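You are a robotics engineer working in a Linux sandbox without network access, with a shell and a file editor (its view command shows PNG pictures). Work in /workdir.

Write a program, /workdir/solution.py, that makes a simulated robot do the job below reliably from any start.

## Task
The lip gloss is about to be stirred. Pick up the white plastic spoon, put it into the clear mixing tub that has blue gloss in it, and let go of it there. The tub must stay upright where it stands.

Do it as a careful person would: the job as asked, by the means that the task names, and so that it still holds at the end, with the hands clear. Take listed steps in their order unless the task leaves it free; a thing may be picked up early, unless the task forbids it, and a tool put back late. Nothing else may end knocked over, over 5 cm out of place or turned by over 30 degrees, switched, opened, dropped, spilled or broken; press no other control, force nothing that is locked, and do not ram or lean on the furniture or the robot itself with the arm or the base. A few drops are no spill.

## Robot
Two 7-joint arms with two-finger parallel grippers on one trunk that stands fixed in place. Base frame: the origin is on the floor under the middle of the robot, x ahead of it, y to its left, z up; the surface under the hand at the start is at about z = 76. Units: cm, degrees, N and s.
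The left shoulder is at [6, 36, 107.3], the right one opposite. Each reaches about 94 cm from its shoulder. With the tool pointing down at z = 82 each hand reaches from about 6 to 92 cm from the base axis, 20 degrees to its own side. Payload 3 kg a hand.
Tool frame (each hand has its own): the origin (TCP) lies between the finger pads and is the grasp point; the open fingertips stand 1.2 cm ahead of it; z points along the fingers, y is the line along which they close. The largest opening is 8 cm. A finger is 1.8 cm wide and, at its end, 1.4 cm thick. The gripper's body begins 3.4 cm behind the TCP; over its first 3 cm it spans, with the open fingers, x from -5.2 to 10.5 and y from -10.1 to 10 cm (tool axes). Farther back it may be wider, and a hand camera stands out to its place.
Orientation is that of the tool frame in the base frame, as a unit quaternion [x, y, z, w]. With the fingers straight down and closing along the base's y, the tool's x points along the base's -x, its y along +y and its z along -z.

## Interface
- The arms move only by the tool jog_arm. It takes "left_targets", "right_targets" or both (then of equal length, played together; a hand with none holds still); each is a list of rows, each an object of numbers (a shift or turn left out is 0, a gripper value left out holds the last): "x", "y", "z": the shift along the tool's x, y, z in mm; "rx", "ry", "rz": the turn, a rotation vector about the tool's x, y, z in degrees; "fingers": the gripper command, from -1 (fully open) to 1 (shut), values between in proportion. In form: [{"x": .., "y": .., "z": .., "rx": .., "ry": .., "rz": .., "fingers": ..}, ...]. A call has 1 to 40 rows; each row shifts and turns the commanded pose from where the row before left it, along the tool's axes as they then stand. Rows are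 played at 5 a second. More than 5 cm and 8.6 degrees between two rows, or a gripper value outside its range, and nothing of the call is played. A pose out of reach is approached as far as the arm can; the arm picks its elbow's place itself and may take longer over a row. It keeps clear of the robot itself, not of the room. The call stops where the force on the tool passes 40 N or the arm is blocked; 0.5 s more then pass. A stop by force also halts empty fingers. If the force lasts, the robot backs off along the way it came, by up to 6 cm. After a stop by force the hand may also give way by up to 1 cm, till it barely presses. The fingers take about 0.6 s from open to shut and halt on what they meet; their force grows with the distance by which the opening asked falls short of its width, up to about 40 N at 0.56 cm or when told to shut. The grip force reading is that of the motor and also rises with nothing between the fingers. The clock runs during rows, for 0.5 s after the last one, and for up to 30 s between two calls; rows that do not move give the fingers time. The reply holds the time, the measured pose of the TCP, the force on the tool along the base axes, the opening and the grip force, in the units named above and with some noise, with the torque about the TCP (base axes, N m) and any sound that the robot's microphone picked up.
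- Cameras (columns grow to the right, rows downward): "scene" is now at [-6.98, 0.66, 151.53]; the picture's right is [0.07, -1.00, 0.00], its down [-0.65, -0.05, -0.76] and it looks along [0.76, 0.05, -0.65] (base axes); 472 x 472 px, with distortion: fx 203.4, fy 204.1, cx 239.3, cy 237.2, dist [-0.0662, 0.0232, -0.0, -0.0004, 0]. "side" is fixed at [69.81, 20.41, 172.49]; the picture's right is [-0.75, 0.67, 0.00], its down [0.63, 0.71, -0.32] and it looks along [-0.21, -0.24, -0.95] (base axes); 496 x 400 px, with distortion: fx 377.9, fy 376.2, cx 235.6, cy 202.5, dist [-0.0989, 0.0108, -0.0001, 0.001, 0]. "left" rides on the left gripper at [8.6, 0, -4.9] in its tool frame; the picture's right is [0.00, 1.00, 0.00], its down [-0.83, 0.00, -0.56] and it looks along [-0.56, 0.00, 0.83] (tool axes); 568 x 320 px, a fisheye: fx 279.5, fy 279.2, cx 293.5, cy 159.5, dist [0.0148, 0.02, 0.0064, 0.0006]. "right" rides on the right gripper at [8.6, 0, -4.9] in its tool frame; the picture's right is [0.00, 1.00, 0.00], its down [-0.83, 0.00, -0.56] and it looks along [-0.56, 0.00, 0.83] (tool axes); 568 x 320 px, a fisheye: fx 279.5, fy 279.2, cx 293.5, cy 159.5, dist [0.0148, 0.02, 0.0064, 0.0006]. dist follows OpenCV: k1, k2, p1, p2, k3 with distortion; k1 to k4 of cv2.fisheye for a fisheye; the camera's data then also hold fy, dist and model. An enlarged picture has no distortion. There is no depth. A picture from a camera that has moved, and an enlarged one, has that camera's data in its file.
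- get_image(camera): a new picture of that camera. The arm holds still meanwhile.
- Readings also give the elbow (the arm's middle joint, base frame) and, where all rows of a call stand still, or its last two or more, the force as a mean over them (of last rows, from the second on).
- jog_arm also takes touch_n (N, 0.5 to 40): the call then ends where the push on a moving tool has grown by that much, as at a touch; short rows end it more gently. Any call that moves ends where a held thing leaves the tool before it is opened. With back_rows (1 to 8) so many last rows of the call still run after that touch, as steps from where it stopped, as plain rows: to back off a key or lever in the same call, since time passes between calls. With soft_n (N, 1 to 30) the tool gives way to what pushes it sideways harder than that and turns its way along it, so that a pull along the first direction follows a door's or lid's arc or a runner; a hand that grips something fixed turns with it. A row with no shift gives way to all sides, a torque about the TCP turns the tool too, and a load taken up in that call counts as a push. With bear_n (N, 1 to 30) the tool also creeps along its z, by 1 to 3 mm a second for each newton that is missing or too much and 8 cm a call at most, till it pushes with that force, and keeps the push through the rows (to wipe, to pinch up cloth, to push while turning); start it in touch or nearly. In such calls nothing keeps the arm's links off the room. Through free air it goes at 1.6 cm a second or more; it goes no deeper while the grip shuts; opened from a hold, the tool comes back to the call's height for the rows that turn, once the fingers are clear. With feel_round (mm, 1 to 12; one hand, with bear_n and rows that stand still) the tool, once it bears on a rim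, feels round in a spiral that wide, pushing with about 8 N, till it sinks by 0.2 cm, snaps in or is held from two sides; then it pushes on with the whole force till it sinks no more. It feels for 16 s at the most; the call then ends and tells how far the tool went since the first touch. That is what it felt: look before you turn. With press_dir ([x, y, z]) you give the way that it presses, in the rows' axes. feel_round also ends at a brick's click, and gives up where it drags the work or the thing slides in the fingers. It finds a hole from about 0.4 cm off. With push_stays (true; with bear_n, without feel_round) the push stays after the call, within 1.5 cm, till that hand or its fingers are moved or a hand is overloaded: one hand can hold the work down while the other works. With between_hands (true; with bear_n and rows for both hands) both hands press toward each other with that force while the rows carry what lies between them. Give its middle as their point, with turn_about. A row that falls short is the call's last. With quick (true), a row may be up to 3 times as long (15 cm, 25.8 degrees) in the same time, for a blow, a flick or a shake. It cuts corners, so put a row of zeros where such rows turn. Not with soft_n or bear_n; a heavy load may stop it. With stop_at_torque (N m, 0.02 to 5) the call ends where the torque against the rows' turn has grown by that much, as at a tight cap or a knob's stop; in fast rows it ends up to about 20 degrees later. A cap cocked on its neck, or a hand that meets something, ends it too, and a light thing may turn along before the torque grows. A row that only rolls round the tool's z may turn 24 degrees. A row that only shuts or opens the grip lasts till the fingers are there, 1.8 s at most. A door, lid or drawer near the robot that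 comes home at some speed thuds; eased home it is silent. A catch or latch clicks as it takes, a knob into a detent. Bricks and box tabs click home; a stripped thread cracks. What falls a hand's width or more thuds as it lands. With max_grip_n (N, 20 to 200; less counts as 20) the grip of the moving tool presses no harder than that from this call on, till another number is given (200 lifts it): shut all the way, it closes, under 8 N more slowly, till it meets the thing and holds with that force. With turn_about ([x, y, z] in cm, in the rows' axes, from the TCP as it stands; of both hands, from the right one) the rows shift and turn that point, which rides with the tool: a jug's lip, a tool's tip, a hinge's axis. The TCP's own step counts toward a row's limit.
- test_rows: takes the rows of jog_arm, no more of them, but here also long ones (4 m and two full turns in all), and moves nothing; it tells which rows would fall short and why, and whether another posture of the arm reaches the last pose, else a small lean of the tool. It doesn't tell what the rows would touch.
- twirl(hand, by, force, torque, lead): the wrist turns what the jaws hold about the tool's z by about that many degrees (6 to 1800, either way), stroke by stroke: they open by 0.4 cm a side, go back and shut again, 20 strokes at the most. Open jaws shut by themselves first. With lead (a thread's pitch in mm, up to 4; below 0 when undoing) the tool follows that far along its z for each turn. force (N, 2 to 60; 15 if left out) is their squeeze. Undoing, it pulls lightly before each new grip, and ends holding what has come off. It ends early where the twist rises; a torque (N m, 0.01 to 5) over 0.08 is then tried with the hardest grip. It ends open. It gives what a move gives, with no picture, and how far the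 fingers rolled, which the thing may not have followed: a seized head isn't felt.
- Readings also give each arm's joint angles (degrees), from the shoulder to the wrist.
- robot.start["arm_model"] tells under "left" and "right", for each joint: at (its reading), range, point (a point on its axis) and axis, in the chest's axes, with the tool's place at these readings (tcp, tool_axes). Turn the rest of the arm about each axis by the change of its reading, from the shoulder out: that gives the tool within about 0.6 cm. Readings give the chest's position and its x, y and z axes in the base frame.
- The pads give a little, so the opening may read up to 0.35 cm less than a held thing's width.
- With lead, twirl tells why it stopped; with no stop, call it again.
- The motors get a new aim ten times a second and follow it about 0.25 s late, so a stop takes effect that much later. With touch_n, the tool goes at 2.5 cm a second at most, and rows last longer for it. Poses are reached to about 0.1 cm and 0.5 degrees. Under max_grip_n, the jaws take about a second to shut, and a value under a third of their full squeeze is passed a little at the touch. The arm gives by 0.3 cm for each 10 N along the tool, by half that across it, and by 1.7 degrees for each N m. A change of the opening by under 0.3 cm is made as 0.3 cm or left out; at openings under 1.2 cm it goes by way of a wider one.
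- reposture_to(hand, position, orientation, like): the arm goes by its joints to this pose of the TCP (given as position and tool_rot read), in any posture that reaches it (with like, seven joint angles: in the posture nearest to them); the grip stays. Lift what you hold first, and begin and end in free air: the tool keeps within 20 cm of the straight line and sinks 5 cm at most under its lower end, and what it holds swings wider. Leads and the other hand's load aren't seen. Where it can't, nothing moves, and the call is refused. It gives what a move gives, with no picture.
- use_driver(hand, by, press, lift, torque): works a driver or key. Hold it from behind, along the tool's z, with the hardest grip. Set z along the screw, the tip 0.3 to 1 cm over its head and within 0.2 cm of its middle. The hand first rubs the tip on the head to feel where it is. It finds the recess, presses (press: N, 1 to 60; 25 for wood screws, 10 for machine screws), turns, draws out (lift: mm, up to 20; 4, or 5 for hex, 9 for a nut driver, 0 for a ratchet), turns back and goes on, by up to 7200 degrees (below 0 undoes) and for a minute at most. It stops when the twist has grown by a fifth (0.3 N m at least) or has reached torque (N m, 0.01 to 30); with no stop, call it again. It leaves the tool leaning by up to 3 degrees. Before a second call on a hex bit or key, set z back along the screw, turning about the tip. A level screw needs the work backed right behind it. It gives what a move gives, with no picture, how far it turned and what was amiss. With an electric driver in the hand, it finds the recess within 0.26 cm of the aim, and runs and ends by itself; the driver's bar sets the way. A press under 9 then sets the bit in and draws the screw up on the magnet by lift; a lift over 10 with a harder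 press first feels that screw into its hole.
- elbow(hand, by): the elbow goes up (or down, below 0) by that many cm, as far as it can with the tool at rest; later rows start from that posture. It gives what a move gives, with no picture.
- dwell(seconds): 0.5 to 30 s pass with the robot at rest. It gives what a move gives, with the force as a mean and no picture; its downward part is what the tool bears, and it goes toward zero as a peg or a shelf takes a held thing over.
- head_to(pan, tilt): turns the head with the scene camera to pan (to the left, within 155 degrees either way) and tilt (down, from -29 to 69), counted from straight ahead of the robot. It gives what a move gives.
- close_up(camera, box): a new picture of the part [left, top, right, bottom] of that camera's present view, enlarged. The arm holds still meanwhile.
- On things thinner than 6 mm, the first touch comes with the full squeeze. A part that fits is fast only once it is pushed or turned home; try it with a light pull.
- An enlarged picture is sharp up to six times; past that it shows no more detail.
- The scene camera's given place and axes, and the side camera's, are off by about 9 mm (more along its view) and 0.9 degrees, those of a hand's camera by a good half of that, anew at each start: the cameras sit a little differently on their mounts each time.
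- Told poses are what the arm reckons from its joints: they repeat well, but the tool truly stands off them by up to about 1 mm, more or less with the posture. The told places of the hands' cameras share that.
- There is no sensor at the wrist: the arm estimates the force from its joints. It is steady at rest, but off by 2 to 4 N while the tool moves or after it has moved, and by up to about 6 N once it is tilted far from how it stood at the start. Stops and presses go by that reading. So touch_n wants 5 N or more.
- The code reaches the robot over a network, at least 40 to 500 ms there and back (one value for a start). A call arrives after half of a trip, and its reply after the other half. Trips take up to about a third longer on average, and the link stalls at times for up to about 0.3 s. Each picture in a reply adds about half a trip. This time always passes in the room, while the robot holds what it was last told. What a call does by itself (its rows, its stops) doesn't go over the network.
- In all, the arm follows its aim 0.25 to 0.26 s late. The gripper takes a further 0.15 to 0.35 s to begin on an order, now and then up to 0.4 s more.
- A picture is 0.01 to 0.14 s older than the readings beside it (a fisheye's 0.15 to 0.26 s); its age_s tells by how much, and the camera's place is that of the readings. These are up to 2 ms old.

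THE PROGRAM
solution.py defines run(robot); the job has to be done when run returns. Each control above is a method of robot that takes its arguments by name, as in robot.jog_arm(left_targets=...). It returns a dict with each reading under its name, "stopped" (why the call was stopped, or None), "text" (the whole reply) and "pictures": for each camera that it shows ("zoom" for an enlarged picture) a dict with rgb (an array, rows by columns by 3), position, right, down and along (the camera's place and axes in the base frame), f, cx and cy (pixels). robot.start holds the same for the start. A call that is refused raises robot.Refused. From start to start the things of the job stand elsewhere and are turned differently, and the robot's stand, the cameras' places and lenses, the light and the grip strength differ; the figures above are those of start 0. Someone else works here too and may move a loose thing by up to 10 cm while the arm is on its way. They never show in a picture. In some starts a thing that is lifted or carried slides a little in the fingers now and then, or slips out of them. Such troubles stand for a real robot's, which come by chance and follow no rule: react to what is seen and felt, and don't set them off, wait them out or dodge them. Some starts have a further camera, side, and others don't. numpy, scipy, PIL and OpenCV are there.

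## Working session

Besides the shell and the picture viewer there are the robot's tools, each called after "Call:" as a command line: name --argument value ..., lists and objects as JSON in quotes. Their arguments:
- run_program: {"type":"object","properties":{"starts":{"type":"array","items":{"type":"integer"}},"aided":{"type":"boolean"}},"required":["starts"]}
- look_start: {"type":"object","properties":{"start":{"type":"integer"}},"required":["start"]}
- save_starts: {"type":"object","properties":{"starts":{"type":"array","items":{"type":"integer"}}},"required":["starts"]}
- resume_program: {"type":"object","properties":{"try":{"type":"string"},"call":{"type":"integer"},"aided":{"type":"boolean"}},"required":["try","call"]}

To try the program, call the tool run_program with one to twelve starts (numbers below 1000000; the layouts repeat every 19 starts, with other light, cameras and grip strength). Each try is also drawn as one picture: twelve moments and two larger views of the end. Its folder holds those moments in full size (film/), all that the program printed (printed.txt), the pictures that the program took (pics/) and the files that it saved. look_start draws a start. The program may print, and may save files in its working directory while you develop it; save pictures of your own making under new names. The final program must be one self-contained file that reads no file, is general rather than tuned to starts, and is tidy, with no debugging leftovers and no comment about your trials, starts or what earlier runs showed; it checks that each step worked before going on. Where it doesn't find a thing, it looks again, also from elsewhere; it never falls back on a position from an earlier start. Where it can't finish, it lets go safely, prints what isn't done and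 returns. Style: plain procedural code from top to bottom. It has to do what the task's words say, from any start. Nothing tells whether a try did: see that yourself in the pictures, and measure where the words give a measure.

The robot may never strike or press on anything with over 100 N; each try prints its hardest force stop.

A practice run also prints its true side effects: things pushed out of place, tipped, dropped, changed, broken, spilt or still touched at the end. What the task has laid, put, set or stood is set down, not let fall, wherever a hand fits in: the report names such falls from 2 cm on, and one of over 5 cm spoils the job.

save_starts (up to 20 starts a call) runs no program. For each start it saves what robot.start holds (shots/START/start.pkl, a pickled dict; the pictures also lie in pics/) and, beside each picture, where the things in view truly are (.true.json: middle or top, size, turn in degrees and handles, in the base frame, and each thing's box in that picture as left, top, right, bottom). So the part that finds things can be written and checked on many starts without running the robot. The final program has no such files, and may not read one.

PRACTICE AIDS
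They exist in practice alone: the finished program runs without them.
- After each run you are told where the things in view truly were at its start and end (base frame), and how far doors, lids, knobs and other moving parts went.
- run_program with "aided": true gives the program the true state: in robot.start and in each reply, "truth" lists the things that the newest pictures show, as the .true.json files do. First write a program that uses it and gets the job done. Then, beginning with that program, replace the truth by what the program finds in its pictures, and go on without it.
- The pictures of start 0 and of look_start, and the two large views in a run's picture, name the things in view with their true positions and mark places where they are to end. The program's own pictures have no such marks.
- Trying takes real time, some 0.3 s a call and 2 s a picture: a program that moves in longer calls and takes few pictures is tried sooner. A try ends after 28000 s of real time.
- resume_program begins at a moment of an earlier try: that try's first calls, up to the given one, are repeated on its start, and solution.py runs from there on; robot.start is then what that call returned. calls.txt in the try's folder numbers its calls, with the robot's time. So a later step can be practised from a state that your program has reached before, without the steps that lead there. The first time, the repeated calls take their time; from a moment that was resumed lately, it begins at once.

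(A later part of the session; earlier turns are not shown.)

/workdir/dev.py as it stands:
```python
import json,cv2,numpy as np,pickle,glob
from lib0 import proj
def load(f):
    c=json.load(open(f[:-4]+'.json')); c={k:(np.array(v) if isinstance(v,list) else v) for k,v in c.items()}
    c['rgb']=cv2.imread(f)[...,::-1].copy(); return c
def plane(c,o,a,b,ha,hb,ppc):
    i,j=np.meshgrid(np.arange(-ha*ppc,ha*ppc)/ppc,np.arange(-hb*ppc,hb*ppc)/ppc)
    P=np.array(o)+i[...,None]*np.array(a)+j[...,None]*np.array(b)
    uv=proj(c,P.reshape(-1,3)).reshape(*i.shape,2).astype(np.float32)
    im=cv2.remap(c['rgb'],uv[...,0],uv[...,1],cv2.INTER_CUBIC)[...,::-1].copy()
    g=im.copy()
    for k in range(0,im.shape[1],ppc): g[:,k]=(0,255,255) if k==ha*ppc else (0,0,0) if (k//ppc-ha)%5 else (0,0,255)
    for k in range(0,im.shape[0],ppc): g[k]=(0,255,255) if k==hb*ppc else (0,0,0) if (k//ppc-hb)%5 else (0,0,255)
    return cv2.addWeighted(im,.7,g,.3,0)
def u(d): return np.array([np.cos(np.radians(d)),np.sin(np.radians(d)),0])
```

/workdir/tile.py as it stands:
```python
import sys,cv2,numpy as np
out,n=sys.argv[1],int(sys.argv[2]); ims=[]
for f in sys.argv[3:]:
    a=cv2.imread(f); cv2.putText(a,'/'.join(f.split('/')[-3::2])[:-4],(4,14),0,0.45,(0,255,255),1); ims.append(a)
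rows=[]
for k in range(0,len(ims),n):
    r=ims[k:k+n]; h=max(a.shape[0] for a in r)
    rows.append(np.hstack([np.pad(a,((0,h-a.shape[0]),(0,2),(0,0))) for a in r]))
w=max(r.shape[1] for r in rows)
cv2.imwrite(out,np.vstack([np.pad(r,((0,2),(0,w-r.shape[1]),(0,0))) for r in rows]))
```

View /workdir/v/a.png

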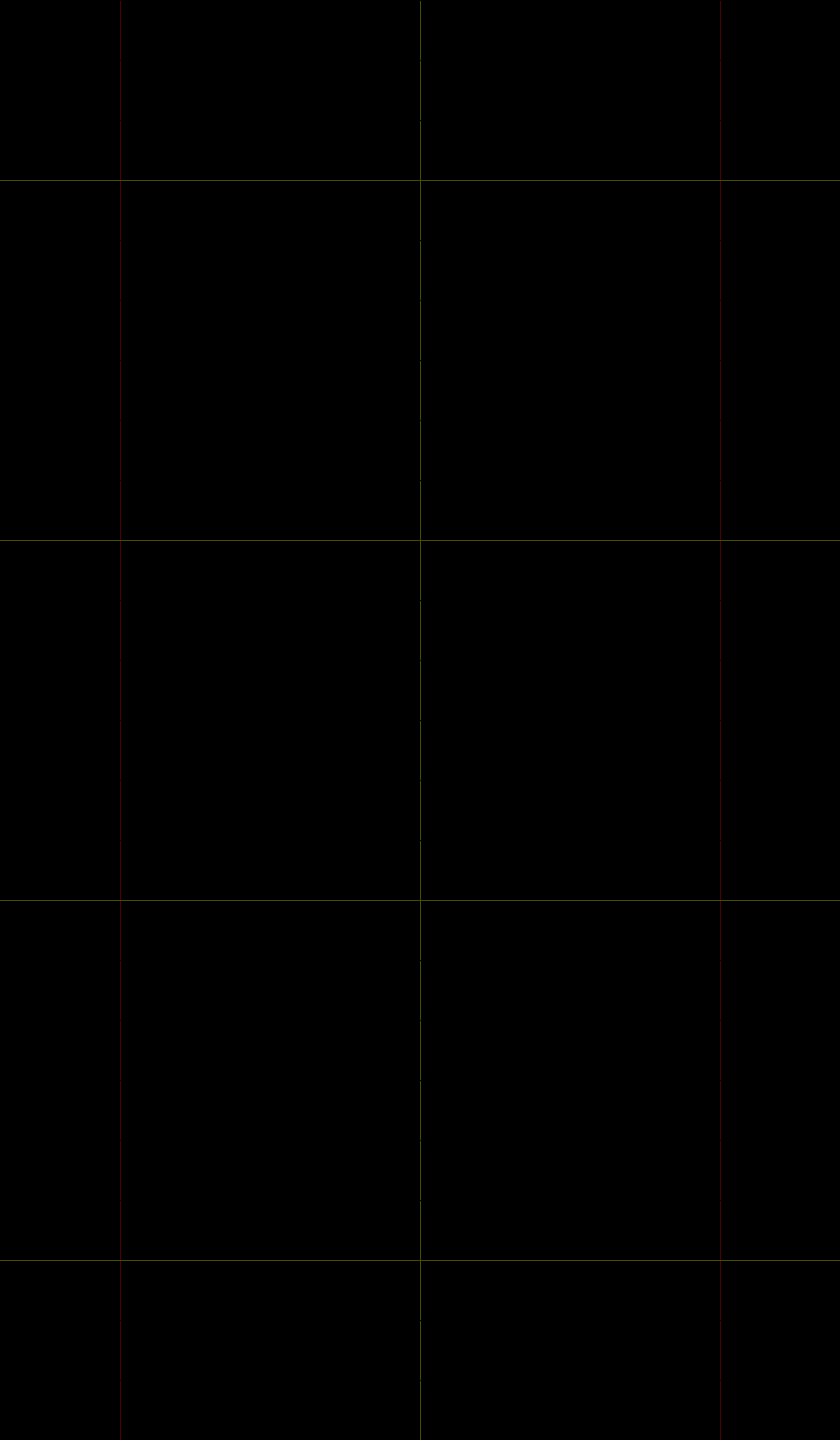

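```bash
cd /workdir && python3 tile.py v/a.png 3 $(ls runs/005_start2/pics/*_left.png | tail -n +2)
```

```text
(no output)
```

View /workdir/v/a.png

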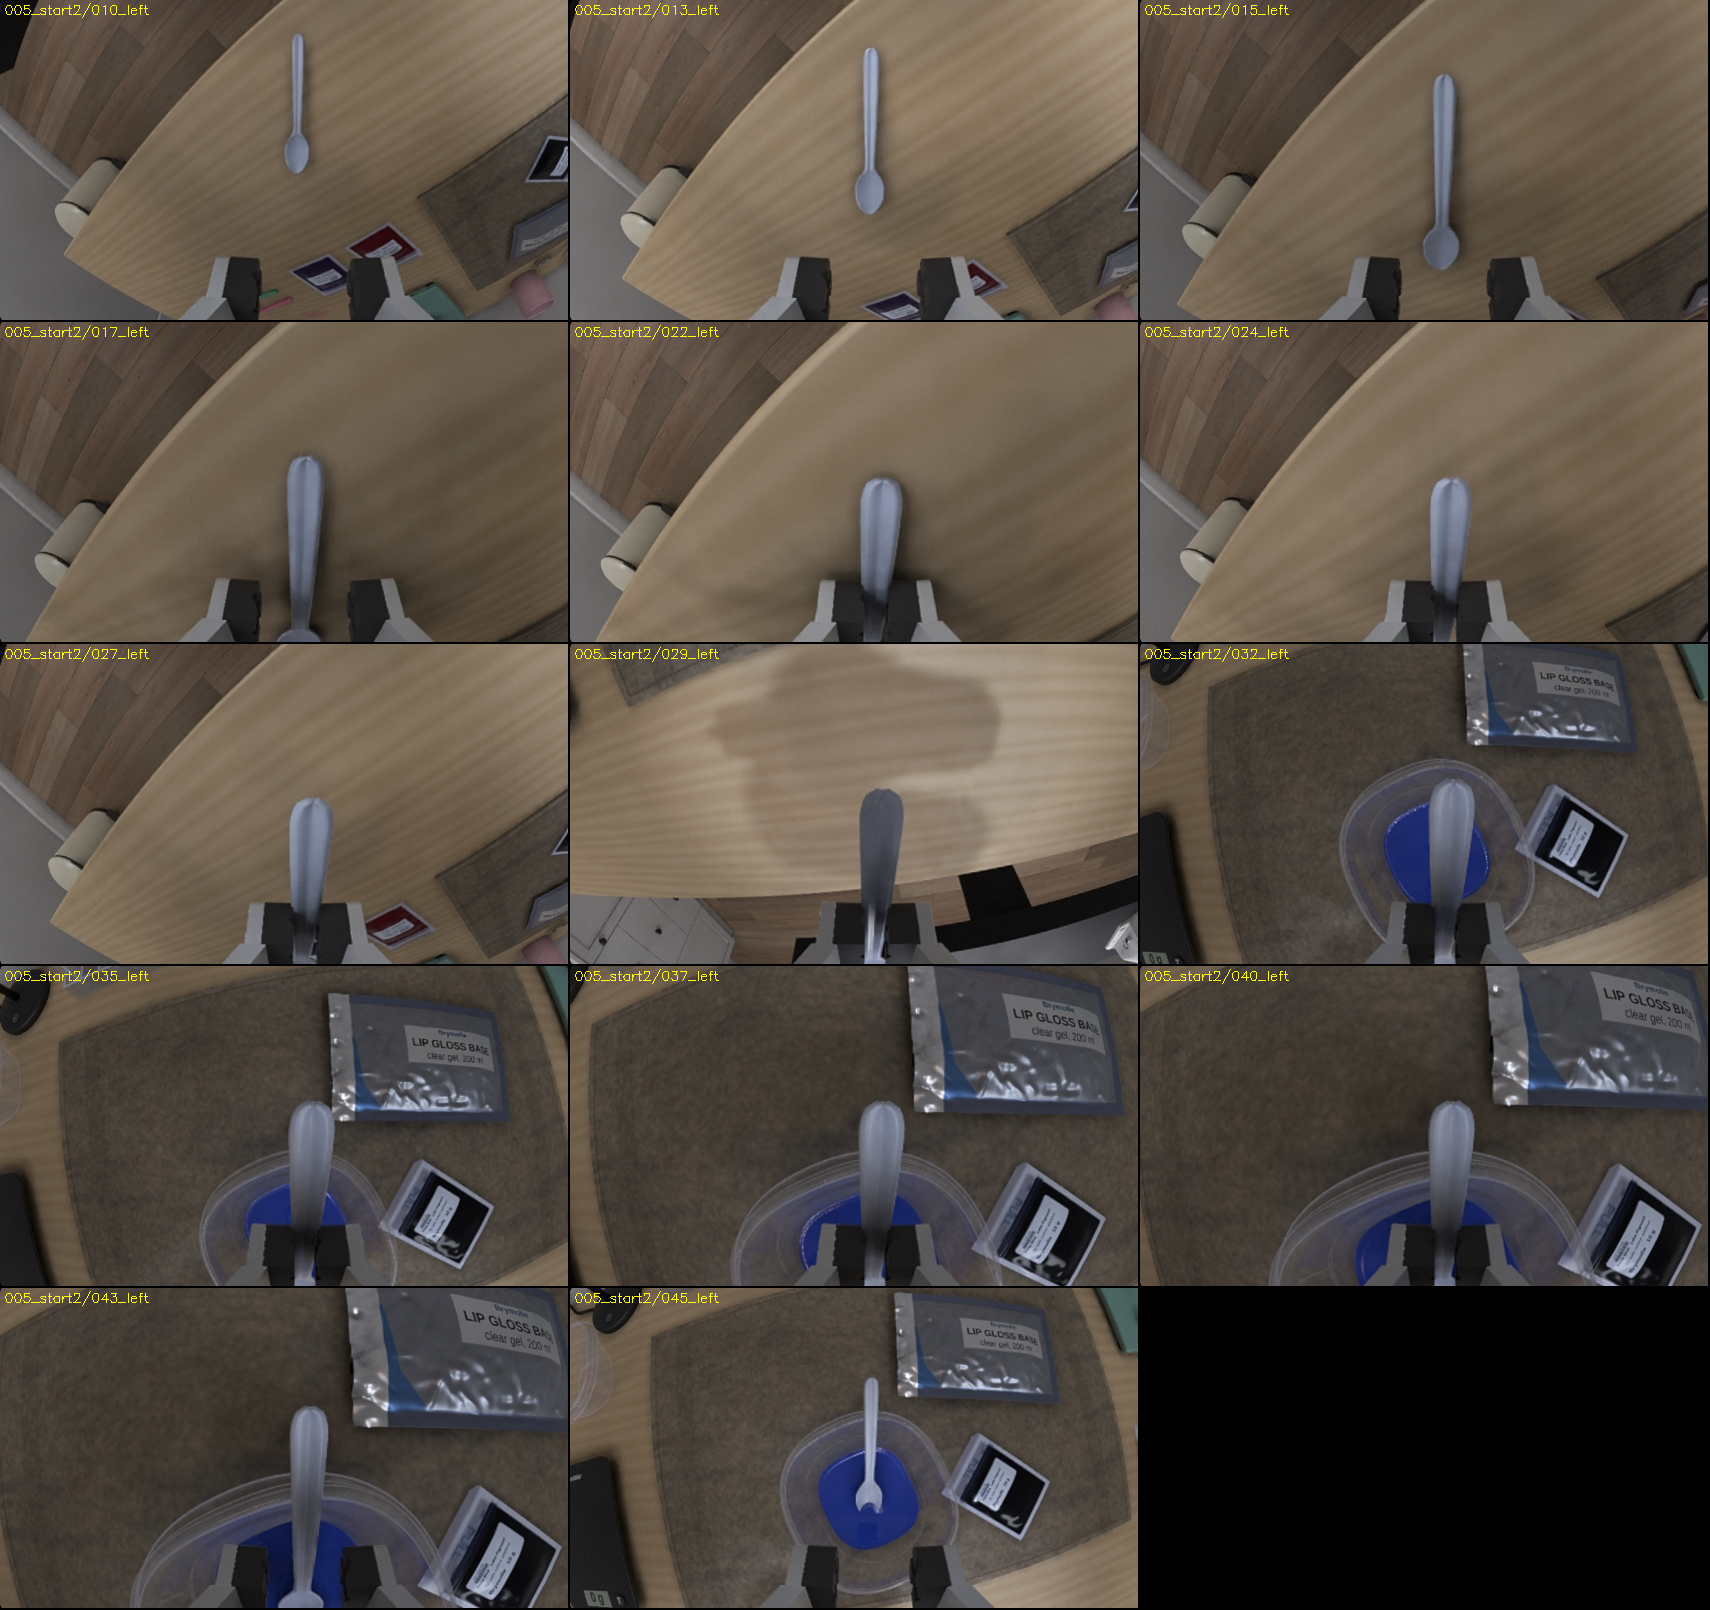

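```bash
cd /workdir && cat > t1.py <<'E'
from dev import *
ims=[]
for f in ['runs/005_start2/pics/015_left.png','runs/005_start3/pics/015_left.png','runs/005_start4/pics/015_left.png','runs/005_start7/pics/015_left.png','runs/005_start8/pics/015_left.png','runs/005_start1/pics/015_left.png']:
    c=load(f)
    z=0.8264*c['along']-0.5631*c['down']; x=-0.5631*c['along']-0.8264*c['down']; y=c['right']
    tcp=c['position']-8.6*x+4.9*z
    ims.append(plane(c,tcp+.9*x,y,-z,6,3,60))
cv2.imwrite('v/a.png',np.vstack([np.hstack(ims[i:i+2]) for i in (0,2,4)]))
E
python3 t1.py
```

```text
Traceback (most recent call last):
  File "/workdir/t1.py", line 4, in <module>
    c=load(f)
  File "/workdir/dev.py", line 4, in load
    c=json.load(open(f[:-4]+'.json')); c={k:(np.array(v) if isinstance(v,list) else v) for k,v in c.items()}
                ~~~~^^^^^^^^^^^^^^^^
FileNotFoundError: [Errno 2] No such file or directory: 'runs/005_start7/pics/015_left.json'
```

View /workdir/v/a.png

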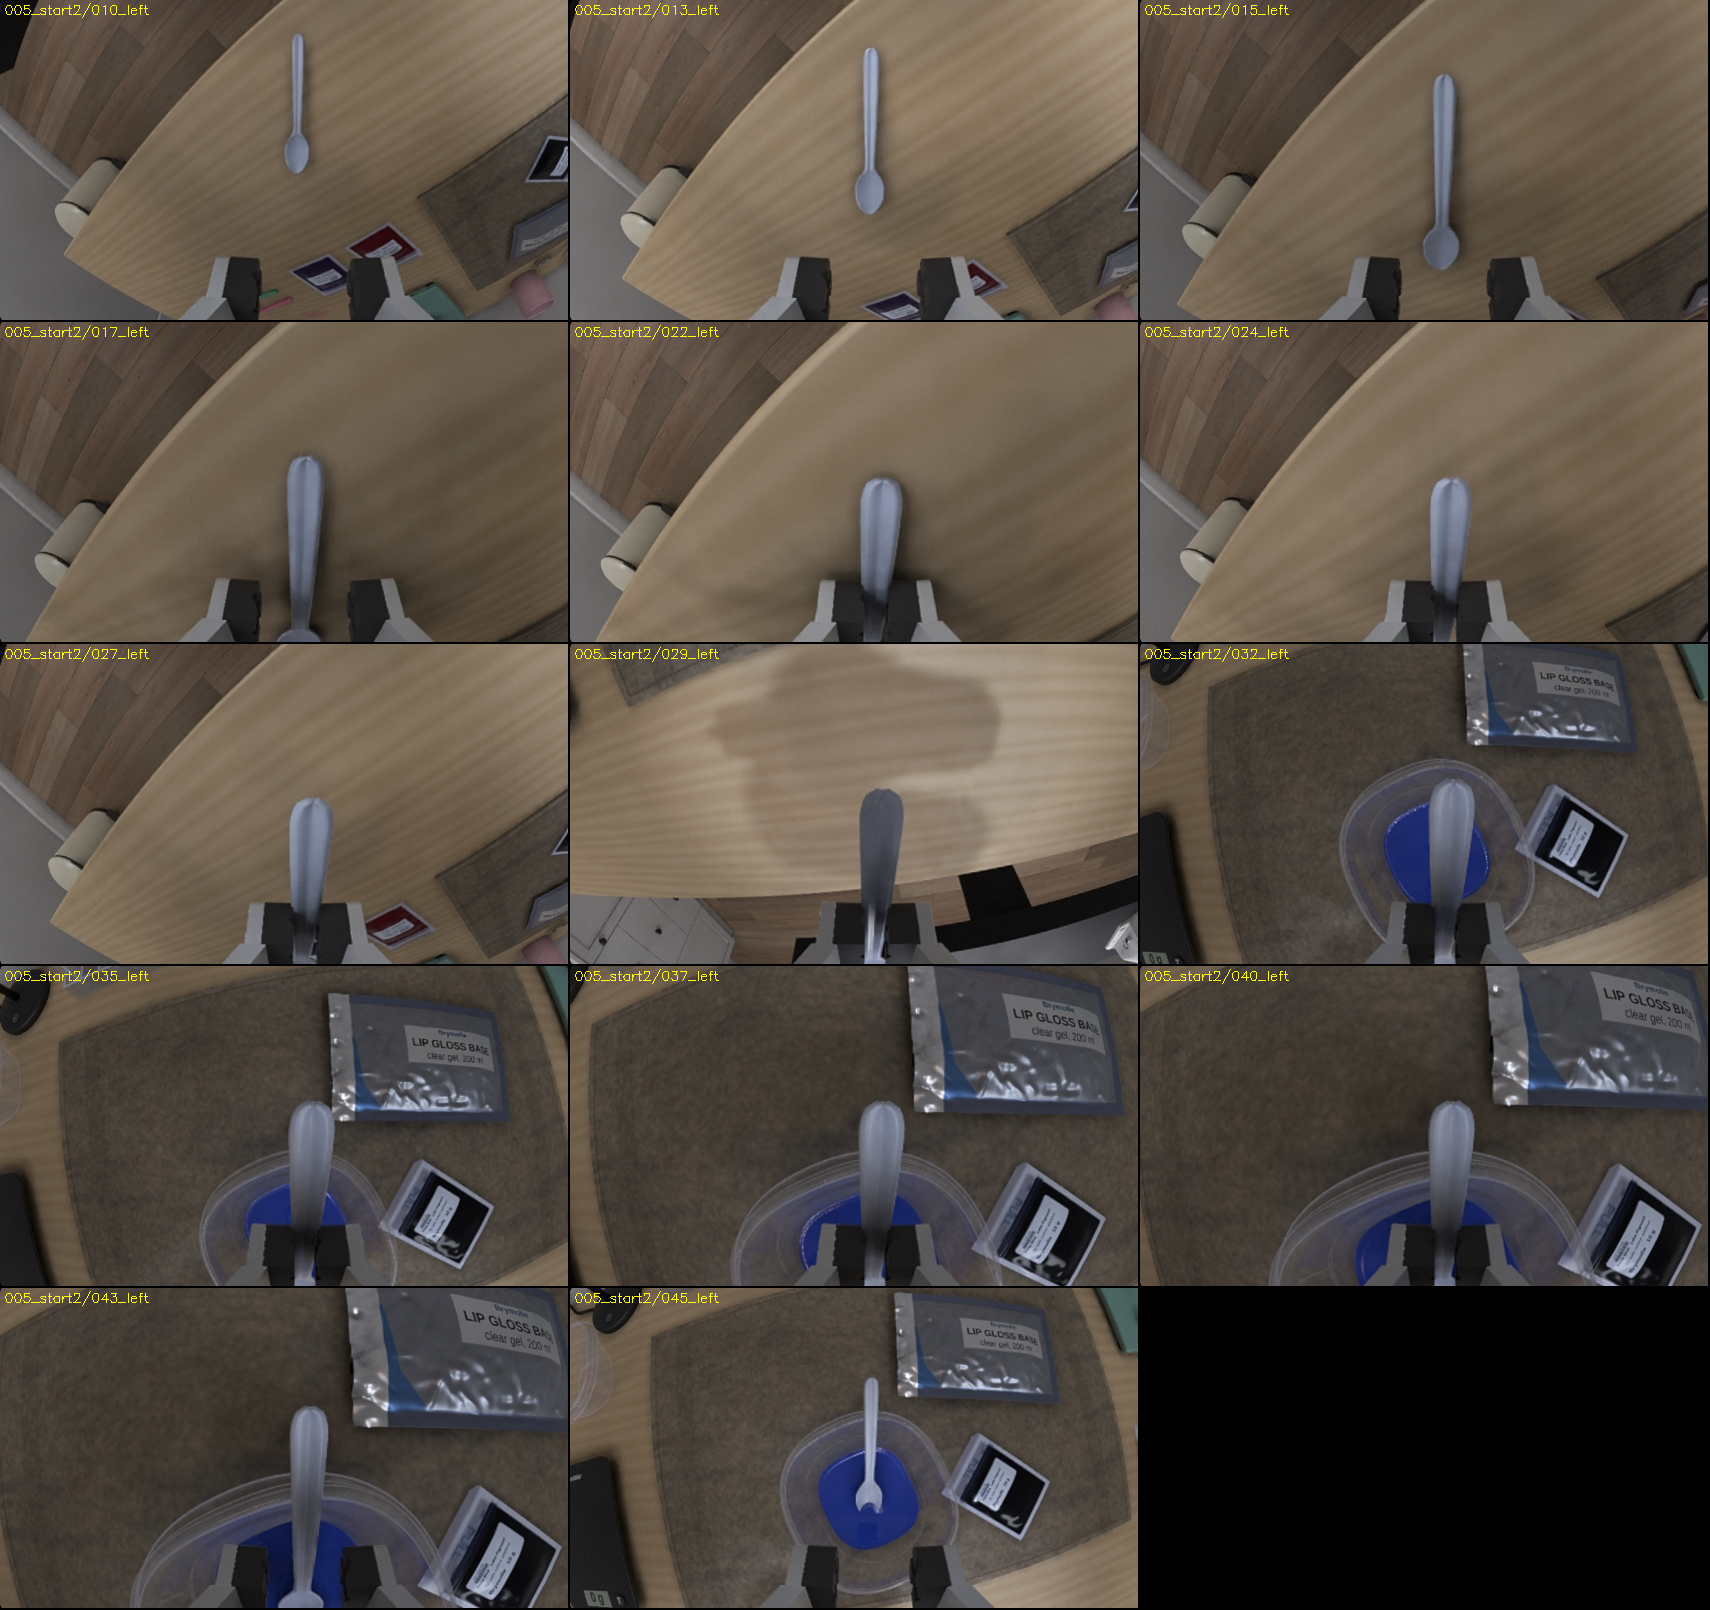

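```bash
cd /workdir && rm v/a.png; cat > t1.py <<'E'
from dev import *
ims=[]
for s in (2,3,4,7,8,1):
    f=sorted(glob.glob(f'runs/005_start{s}/pics/*_left.png'))[3]
    c=load(f)
    z=0.8264*c['along']-0.5631*c['down']; x=-0.5631*c['along']-0.8264*c['down']; y=c['right']
    tcp=c['position']-8.6*x+4.9*z
    ims.append(plane(c,tcp+.9*x,y,-z,6,3,60))
cv2.imwrite('v/f1.png',np.vstack([np.hstack(ims[i:i+2]) for i in (0,2,4)]))
E
python3 t1.py
```

```text
(no output)
```

View /workdir/v/f1.png

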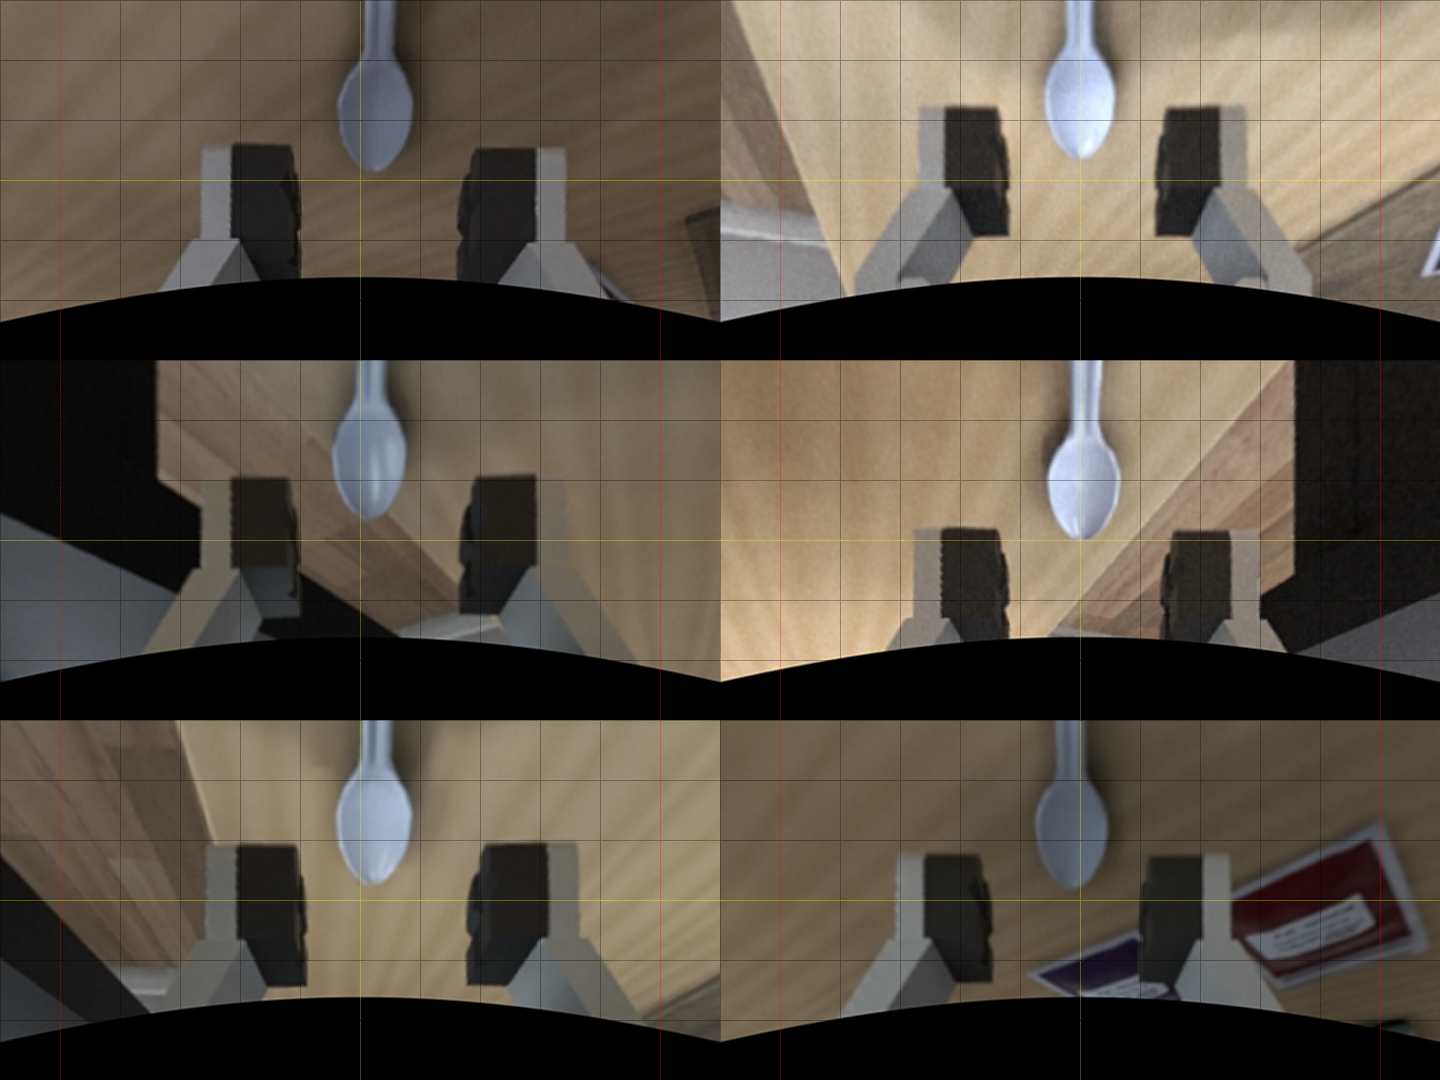

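```bash
cd /workdir && python3 - <<'E'
import pickle,json,glob,numpy as np
s=pickle.load(open('shots/0/start.pkl','rb'))
print(s.keys())
for j in s['arm_model']['left']['joints'] if 'joints' in s['arm_model']['left'] else [s['arm_model']['left']]: print(j)
print(open(glob.glob('shots/0/pics/*scene.true.json')[0]).read()[:1500])
for i in range(19):
    T={}
    for f in glob.glob(f'shots/{i}/pics/*.true.json'):
        d=json.load(open(f))
        for t in (d if isinstance(d,list) else d['things']): T[t['name']]=t
    sp,tb=T.get('plastic spoon'),T.get('mixing tub')
    c,b=np.array(sp['centre']),np.array(tb['centre'])
    g=c[:2]-1.9*np.array([np.cos(np.radians(sp['yaw'])),np.sin(np.radians(sp['yaw']))])
    hl=np.degrees(np.arctan2(g[1]-36,g[0]-6))
    print(i,c,sp['yaw'],b,'edge %.0f'%(c[0]-b[0]+39),'L sp %.0f tub %.0f R sp %.0f tub %.0f rel %.0f'%(np.hypot(*(g-[6,36])),np.hypot(*(b[:2]-[6,36])),np.hypot(*(g-[6,-36])),np.hypot(*(b[:2]-[6,-36])),(sp['yaw']-hl+225)%360-225))
E
python3 tile.py v/z1.png 3 runs/005_start2/pics/00[5-7]_*.png runs/005_start4/pics/00[5-7]_*.png; cat runs/005_start2/pics/006_zoom.json
```

```text
dict_keys(['stopped', 'text', 't', 'left_position', 'left_tool_rot', 'left_force', 'left_ft_torque', 'left_opening', 'left_gripper_force', 'left_joint angles', 'left_elbow', 'right_position', 'right_tool_rot', 'right_force', 'right_ft_torque', 'right_opening', 'right_gripper_force', 'right_joint angles', 'right_elbow', 'chest position', 'chest axes', 'head pan, tilt', 'pictures', 'arm_model'])
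{'at': [4.69, -3.44, 2.84, 120.73, 0.19, 62.71, 7.41], 'range': [[-164.0, 164.0], [-99.0, 99.0], [-164.0, 164.0], [6.0, 174.0], [-164.0, 164.0], [-33.0, 179.0], [-209.0, 119.0]], 'point': [[6.0, 36.0, 0.0], [6.0, 36.0, 0.0], [4.11, 36.16, 31.54], [12.27, 35.07, 32.04], [49.86, 30.14, 21.76], [49.86, 30.14, 21.76], [58.58, 29.0, 11.06]], 'axis': [[0.0, 0.0, -1.0], [0.0818, 0.9966, 0.0], [0.0598, -0.0049, -0.9982], [0.131, 0.9914, 0.003], [-0.8812, 0.1151, 0.4586], [0.1295, 0.9916, 0.0], [0.0, 0.0, 1.0]], 'slides': [False, False, False, False, False, False, False], 'tcp': [58.58, 29.0, 1.06], 'tool_axes': [[-1.0, 0.0005, 0.0], [0.0005, 1.0, 0.0], [0.0, 0.0, -1.0]]}
{"time_s": 0.0, "things": [{"name": "plastic spoon", "centre": [50.7, -24.6, 76.2], "size": [14.2, 2.4, 1.2], "yaw": 46.0, "tilt": 4, "foot_top_z": [75.1, 77.3], "box": [287, 273, 313, 294]}, {"name": "mixing tub", "centre": [76.0, 20.0, 79.9], "size": [14.0, 15.1, 6.8], "yaw": -76.0, "tilt": 0, "foot_top_z": [76.5, 83.4], "box": [199, 225, 225, 247]}, {"name": "pigment pouch", "centre": [71.1, -23.1, 76.3], "size": [7.5, 0.6, 11.2], "yaw": -86.0, "tilt": 90, "foot_top_z": [76.0, 76.6], "box": [283, 249, 300, 260]}, {"name": "pigment pouch", "centre": [70.8, -33.8, 76.3], "size": [7.5, 0.6, 11.2], "yaw": -93.0, "tilt": 90, "foot_top_z": [76.0, 76.6], "box": [303, 250, 320, 263]}, {"name": "red pouch zip", "centre": [75.2, -22.8, 76.3], "handles": [[76.4, -22.8, 76.3]], "moves": "turns", "axis": [0.07, -1.0, 0.0], "pivot": [73.7, -22.9, 76.2], "now": -0.0, "shut_open": [0.0, 70.0], "box": [282, 246, 297, 249]}, {"name": "filler lever", "centre": [93.9, -35.1, 97.9], "handles": [[88.5, -36.2, 102.8]], "moves": "turns", "axis": [0.0, -1.0, 0.0], "pivot": [102.0, -32.2, 90.5], "now": -0.0, "shut_open": [0.0, 50.0]},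 {"name": "kitchen scale tare button", "centre": [67.4, 55.5, 77.9], "handles": [[67.4, 55.5, 78.1]], "moves": "slides", "axis": [0.0, 0.0, -1.0], "now": -0.0, "shut_open": [0.0, 0.2]}, {"name": "blue pouch zip", "centre": [76.7, 9.1, 76.8], "handles": [[77.5, 10.0, 76.8]], "moves": "turns", "axis": [0.74, -0.67, 0.0], "pivot": [75.7, 8.0, 76.8], "now": -0.0, "shut_ope
0 [ 50.7 -24.6  76.2] 46.0 [76.  20.  79.9] edge 14 L sp 76 tub 72 R sp 45 tub 90 rel 101
1 [ 50.1 -20.1  76.2] -41.0 [71.  25.  79.9] edge 18 L sp 69 tub 66 R sp 46 tub 89 rel 11
2 [ 50.5 -18.9  76.2] -41.0 [81.  20.  79.9] edge 8 L sp 69 tub 77 R sp 47 tub 94 rel 10
3 [51.2  4.1 76.2] -71.0 [81.  15.  79.9] edge 9 L sp 54 tub 78 R sp 61 tub 91 rel -37
4 [36.1  6.  76.2] -126.0 [71.  20.  79.9] edge 4 L sp 42 tub 67 R sp 54 tub 86 rel -84
5 [ 58.5 -32.3  76.2] -76.0 [86.  10.  79.9] edge 12 L sp 84 tub 84 R sp 52 tub 92 rel -24
6 [57.9 21.6 76.2] 98.0 [81.  25.  79.9] edge 16 L sp 55 tub 76 R sp 76 tub 97 rel 115
7 [ 42.3 -20.2  76.2] 113.0 [76.  15.  79.9] edge 5 L sp 69 tub 73 R sp 40 tub 87 rel -190
8 [37.3 12.2 76.2] -85.0 [71.  15.  79.9] edge 5 L sp 38 tub 68 R sp 59 tub 83 rel -50
9 [55.8 -7.9 76.2] -82.0 [76.  10.  79.9] edge 19 L sp 65 tub 75 R sp 58 tub 84 rel -42
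10 [63.6 -9.1 76.2] -118.0 [81.  10.  79.9] edge 22 L sp 73 tub 79 R sp 65 tub 88 rel -81
11 [38.4 -5.9 76.2] -74.0 [71.  10.  79.9] edge 6 L sp 51 tub 70 R sp 45 tub 80 rel -23
12 [52.2 -6.6 76.2] 11.0 [81.  15.  79.9] edge 10 L sp 62 tub 78 R sp 53 tub 91 rel 55
13 [ 39.7 -11.8  76.2] 121.0 [71.  10.  79.9] edge 8 L sp 60 tub 70 R sp 41 tub 80 rel -184
14 [ 63.3 -35.6  76.2] 82.0 [86.  10.  79.9] edge 16 L sp 93 tub 84 R sp 57 tub 92 rel 134
15 [ 65.1 -28.7  76.2] -90.0 [81.  10.  79.9] edge 23 L sp 86 tub 79 R sp 60 tub 88 rel -43
16 [ 53.6 -15.8  76.2] 120.0 [76.  10.  79.9] edge 17 L sp 72 tub 75 R sp 52 tub 84 rel -192
17 [53.6  7.6 76.2] -95.0 [76.  25.  79.9] edge 17 L sp 55 tub 71 R sp 66 tub 93 rel -66
18 [ 51.5 -39.6  76.2] -154.0 [81.   5.  79.9] edge 10 L sp 88 tub 81 R sp 47 tub 85 rel -96
{"position": [-7.67, -0.0, 150.33], "right": [-0.0006, -1.0, 0.0], "down": [-0.7435, 0.0005, -0.6687], "along": [0.6687, -0.0004, -0.7435], "f": 593.3, "cx": 423.7, "cy": 240.2, "age_s": 0.04}
```

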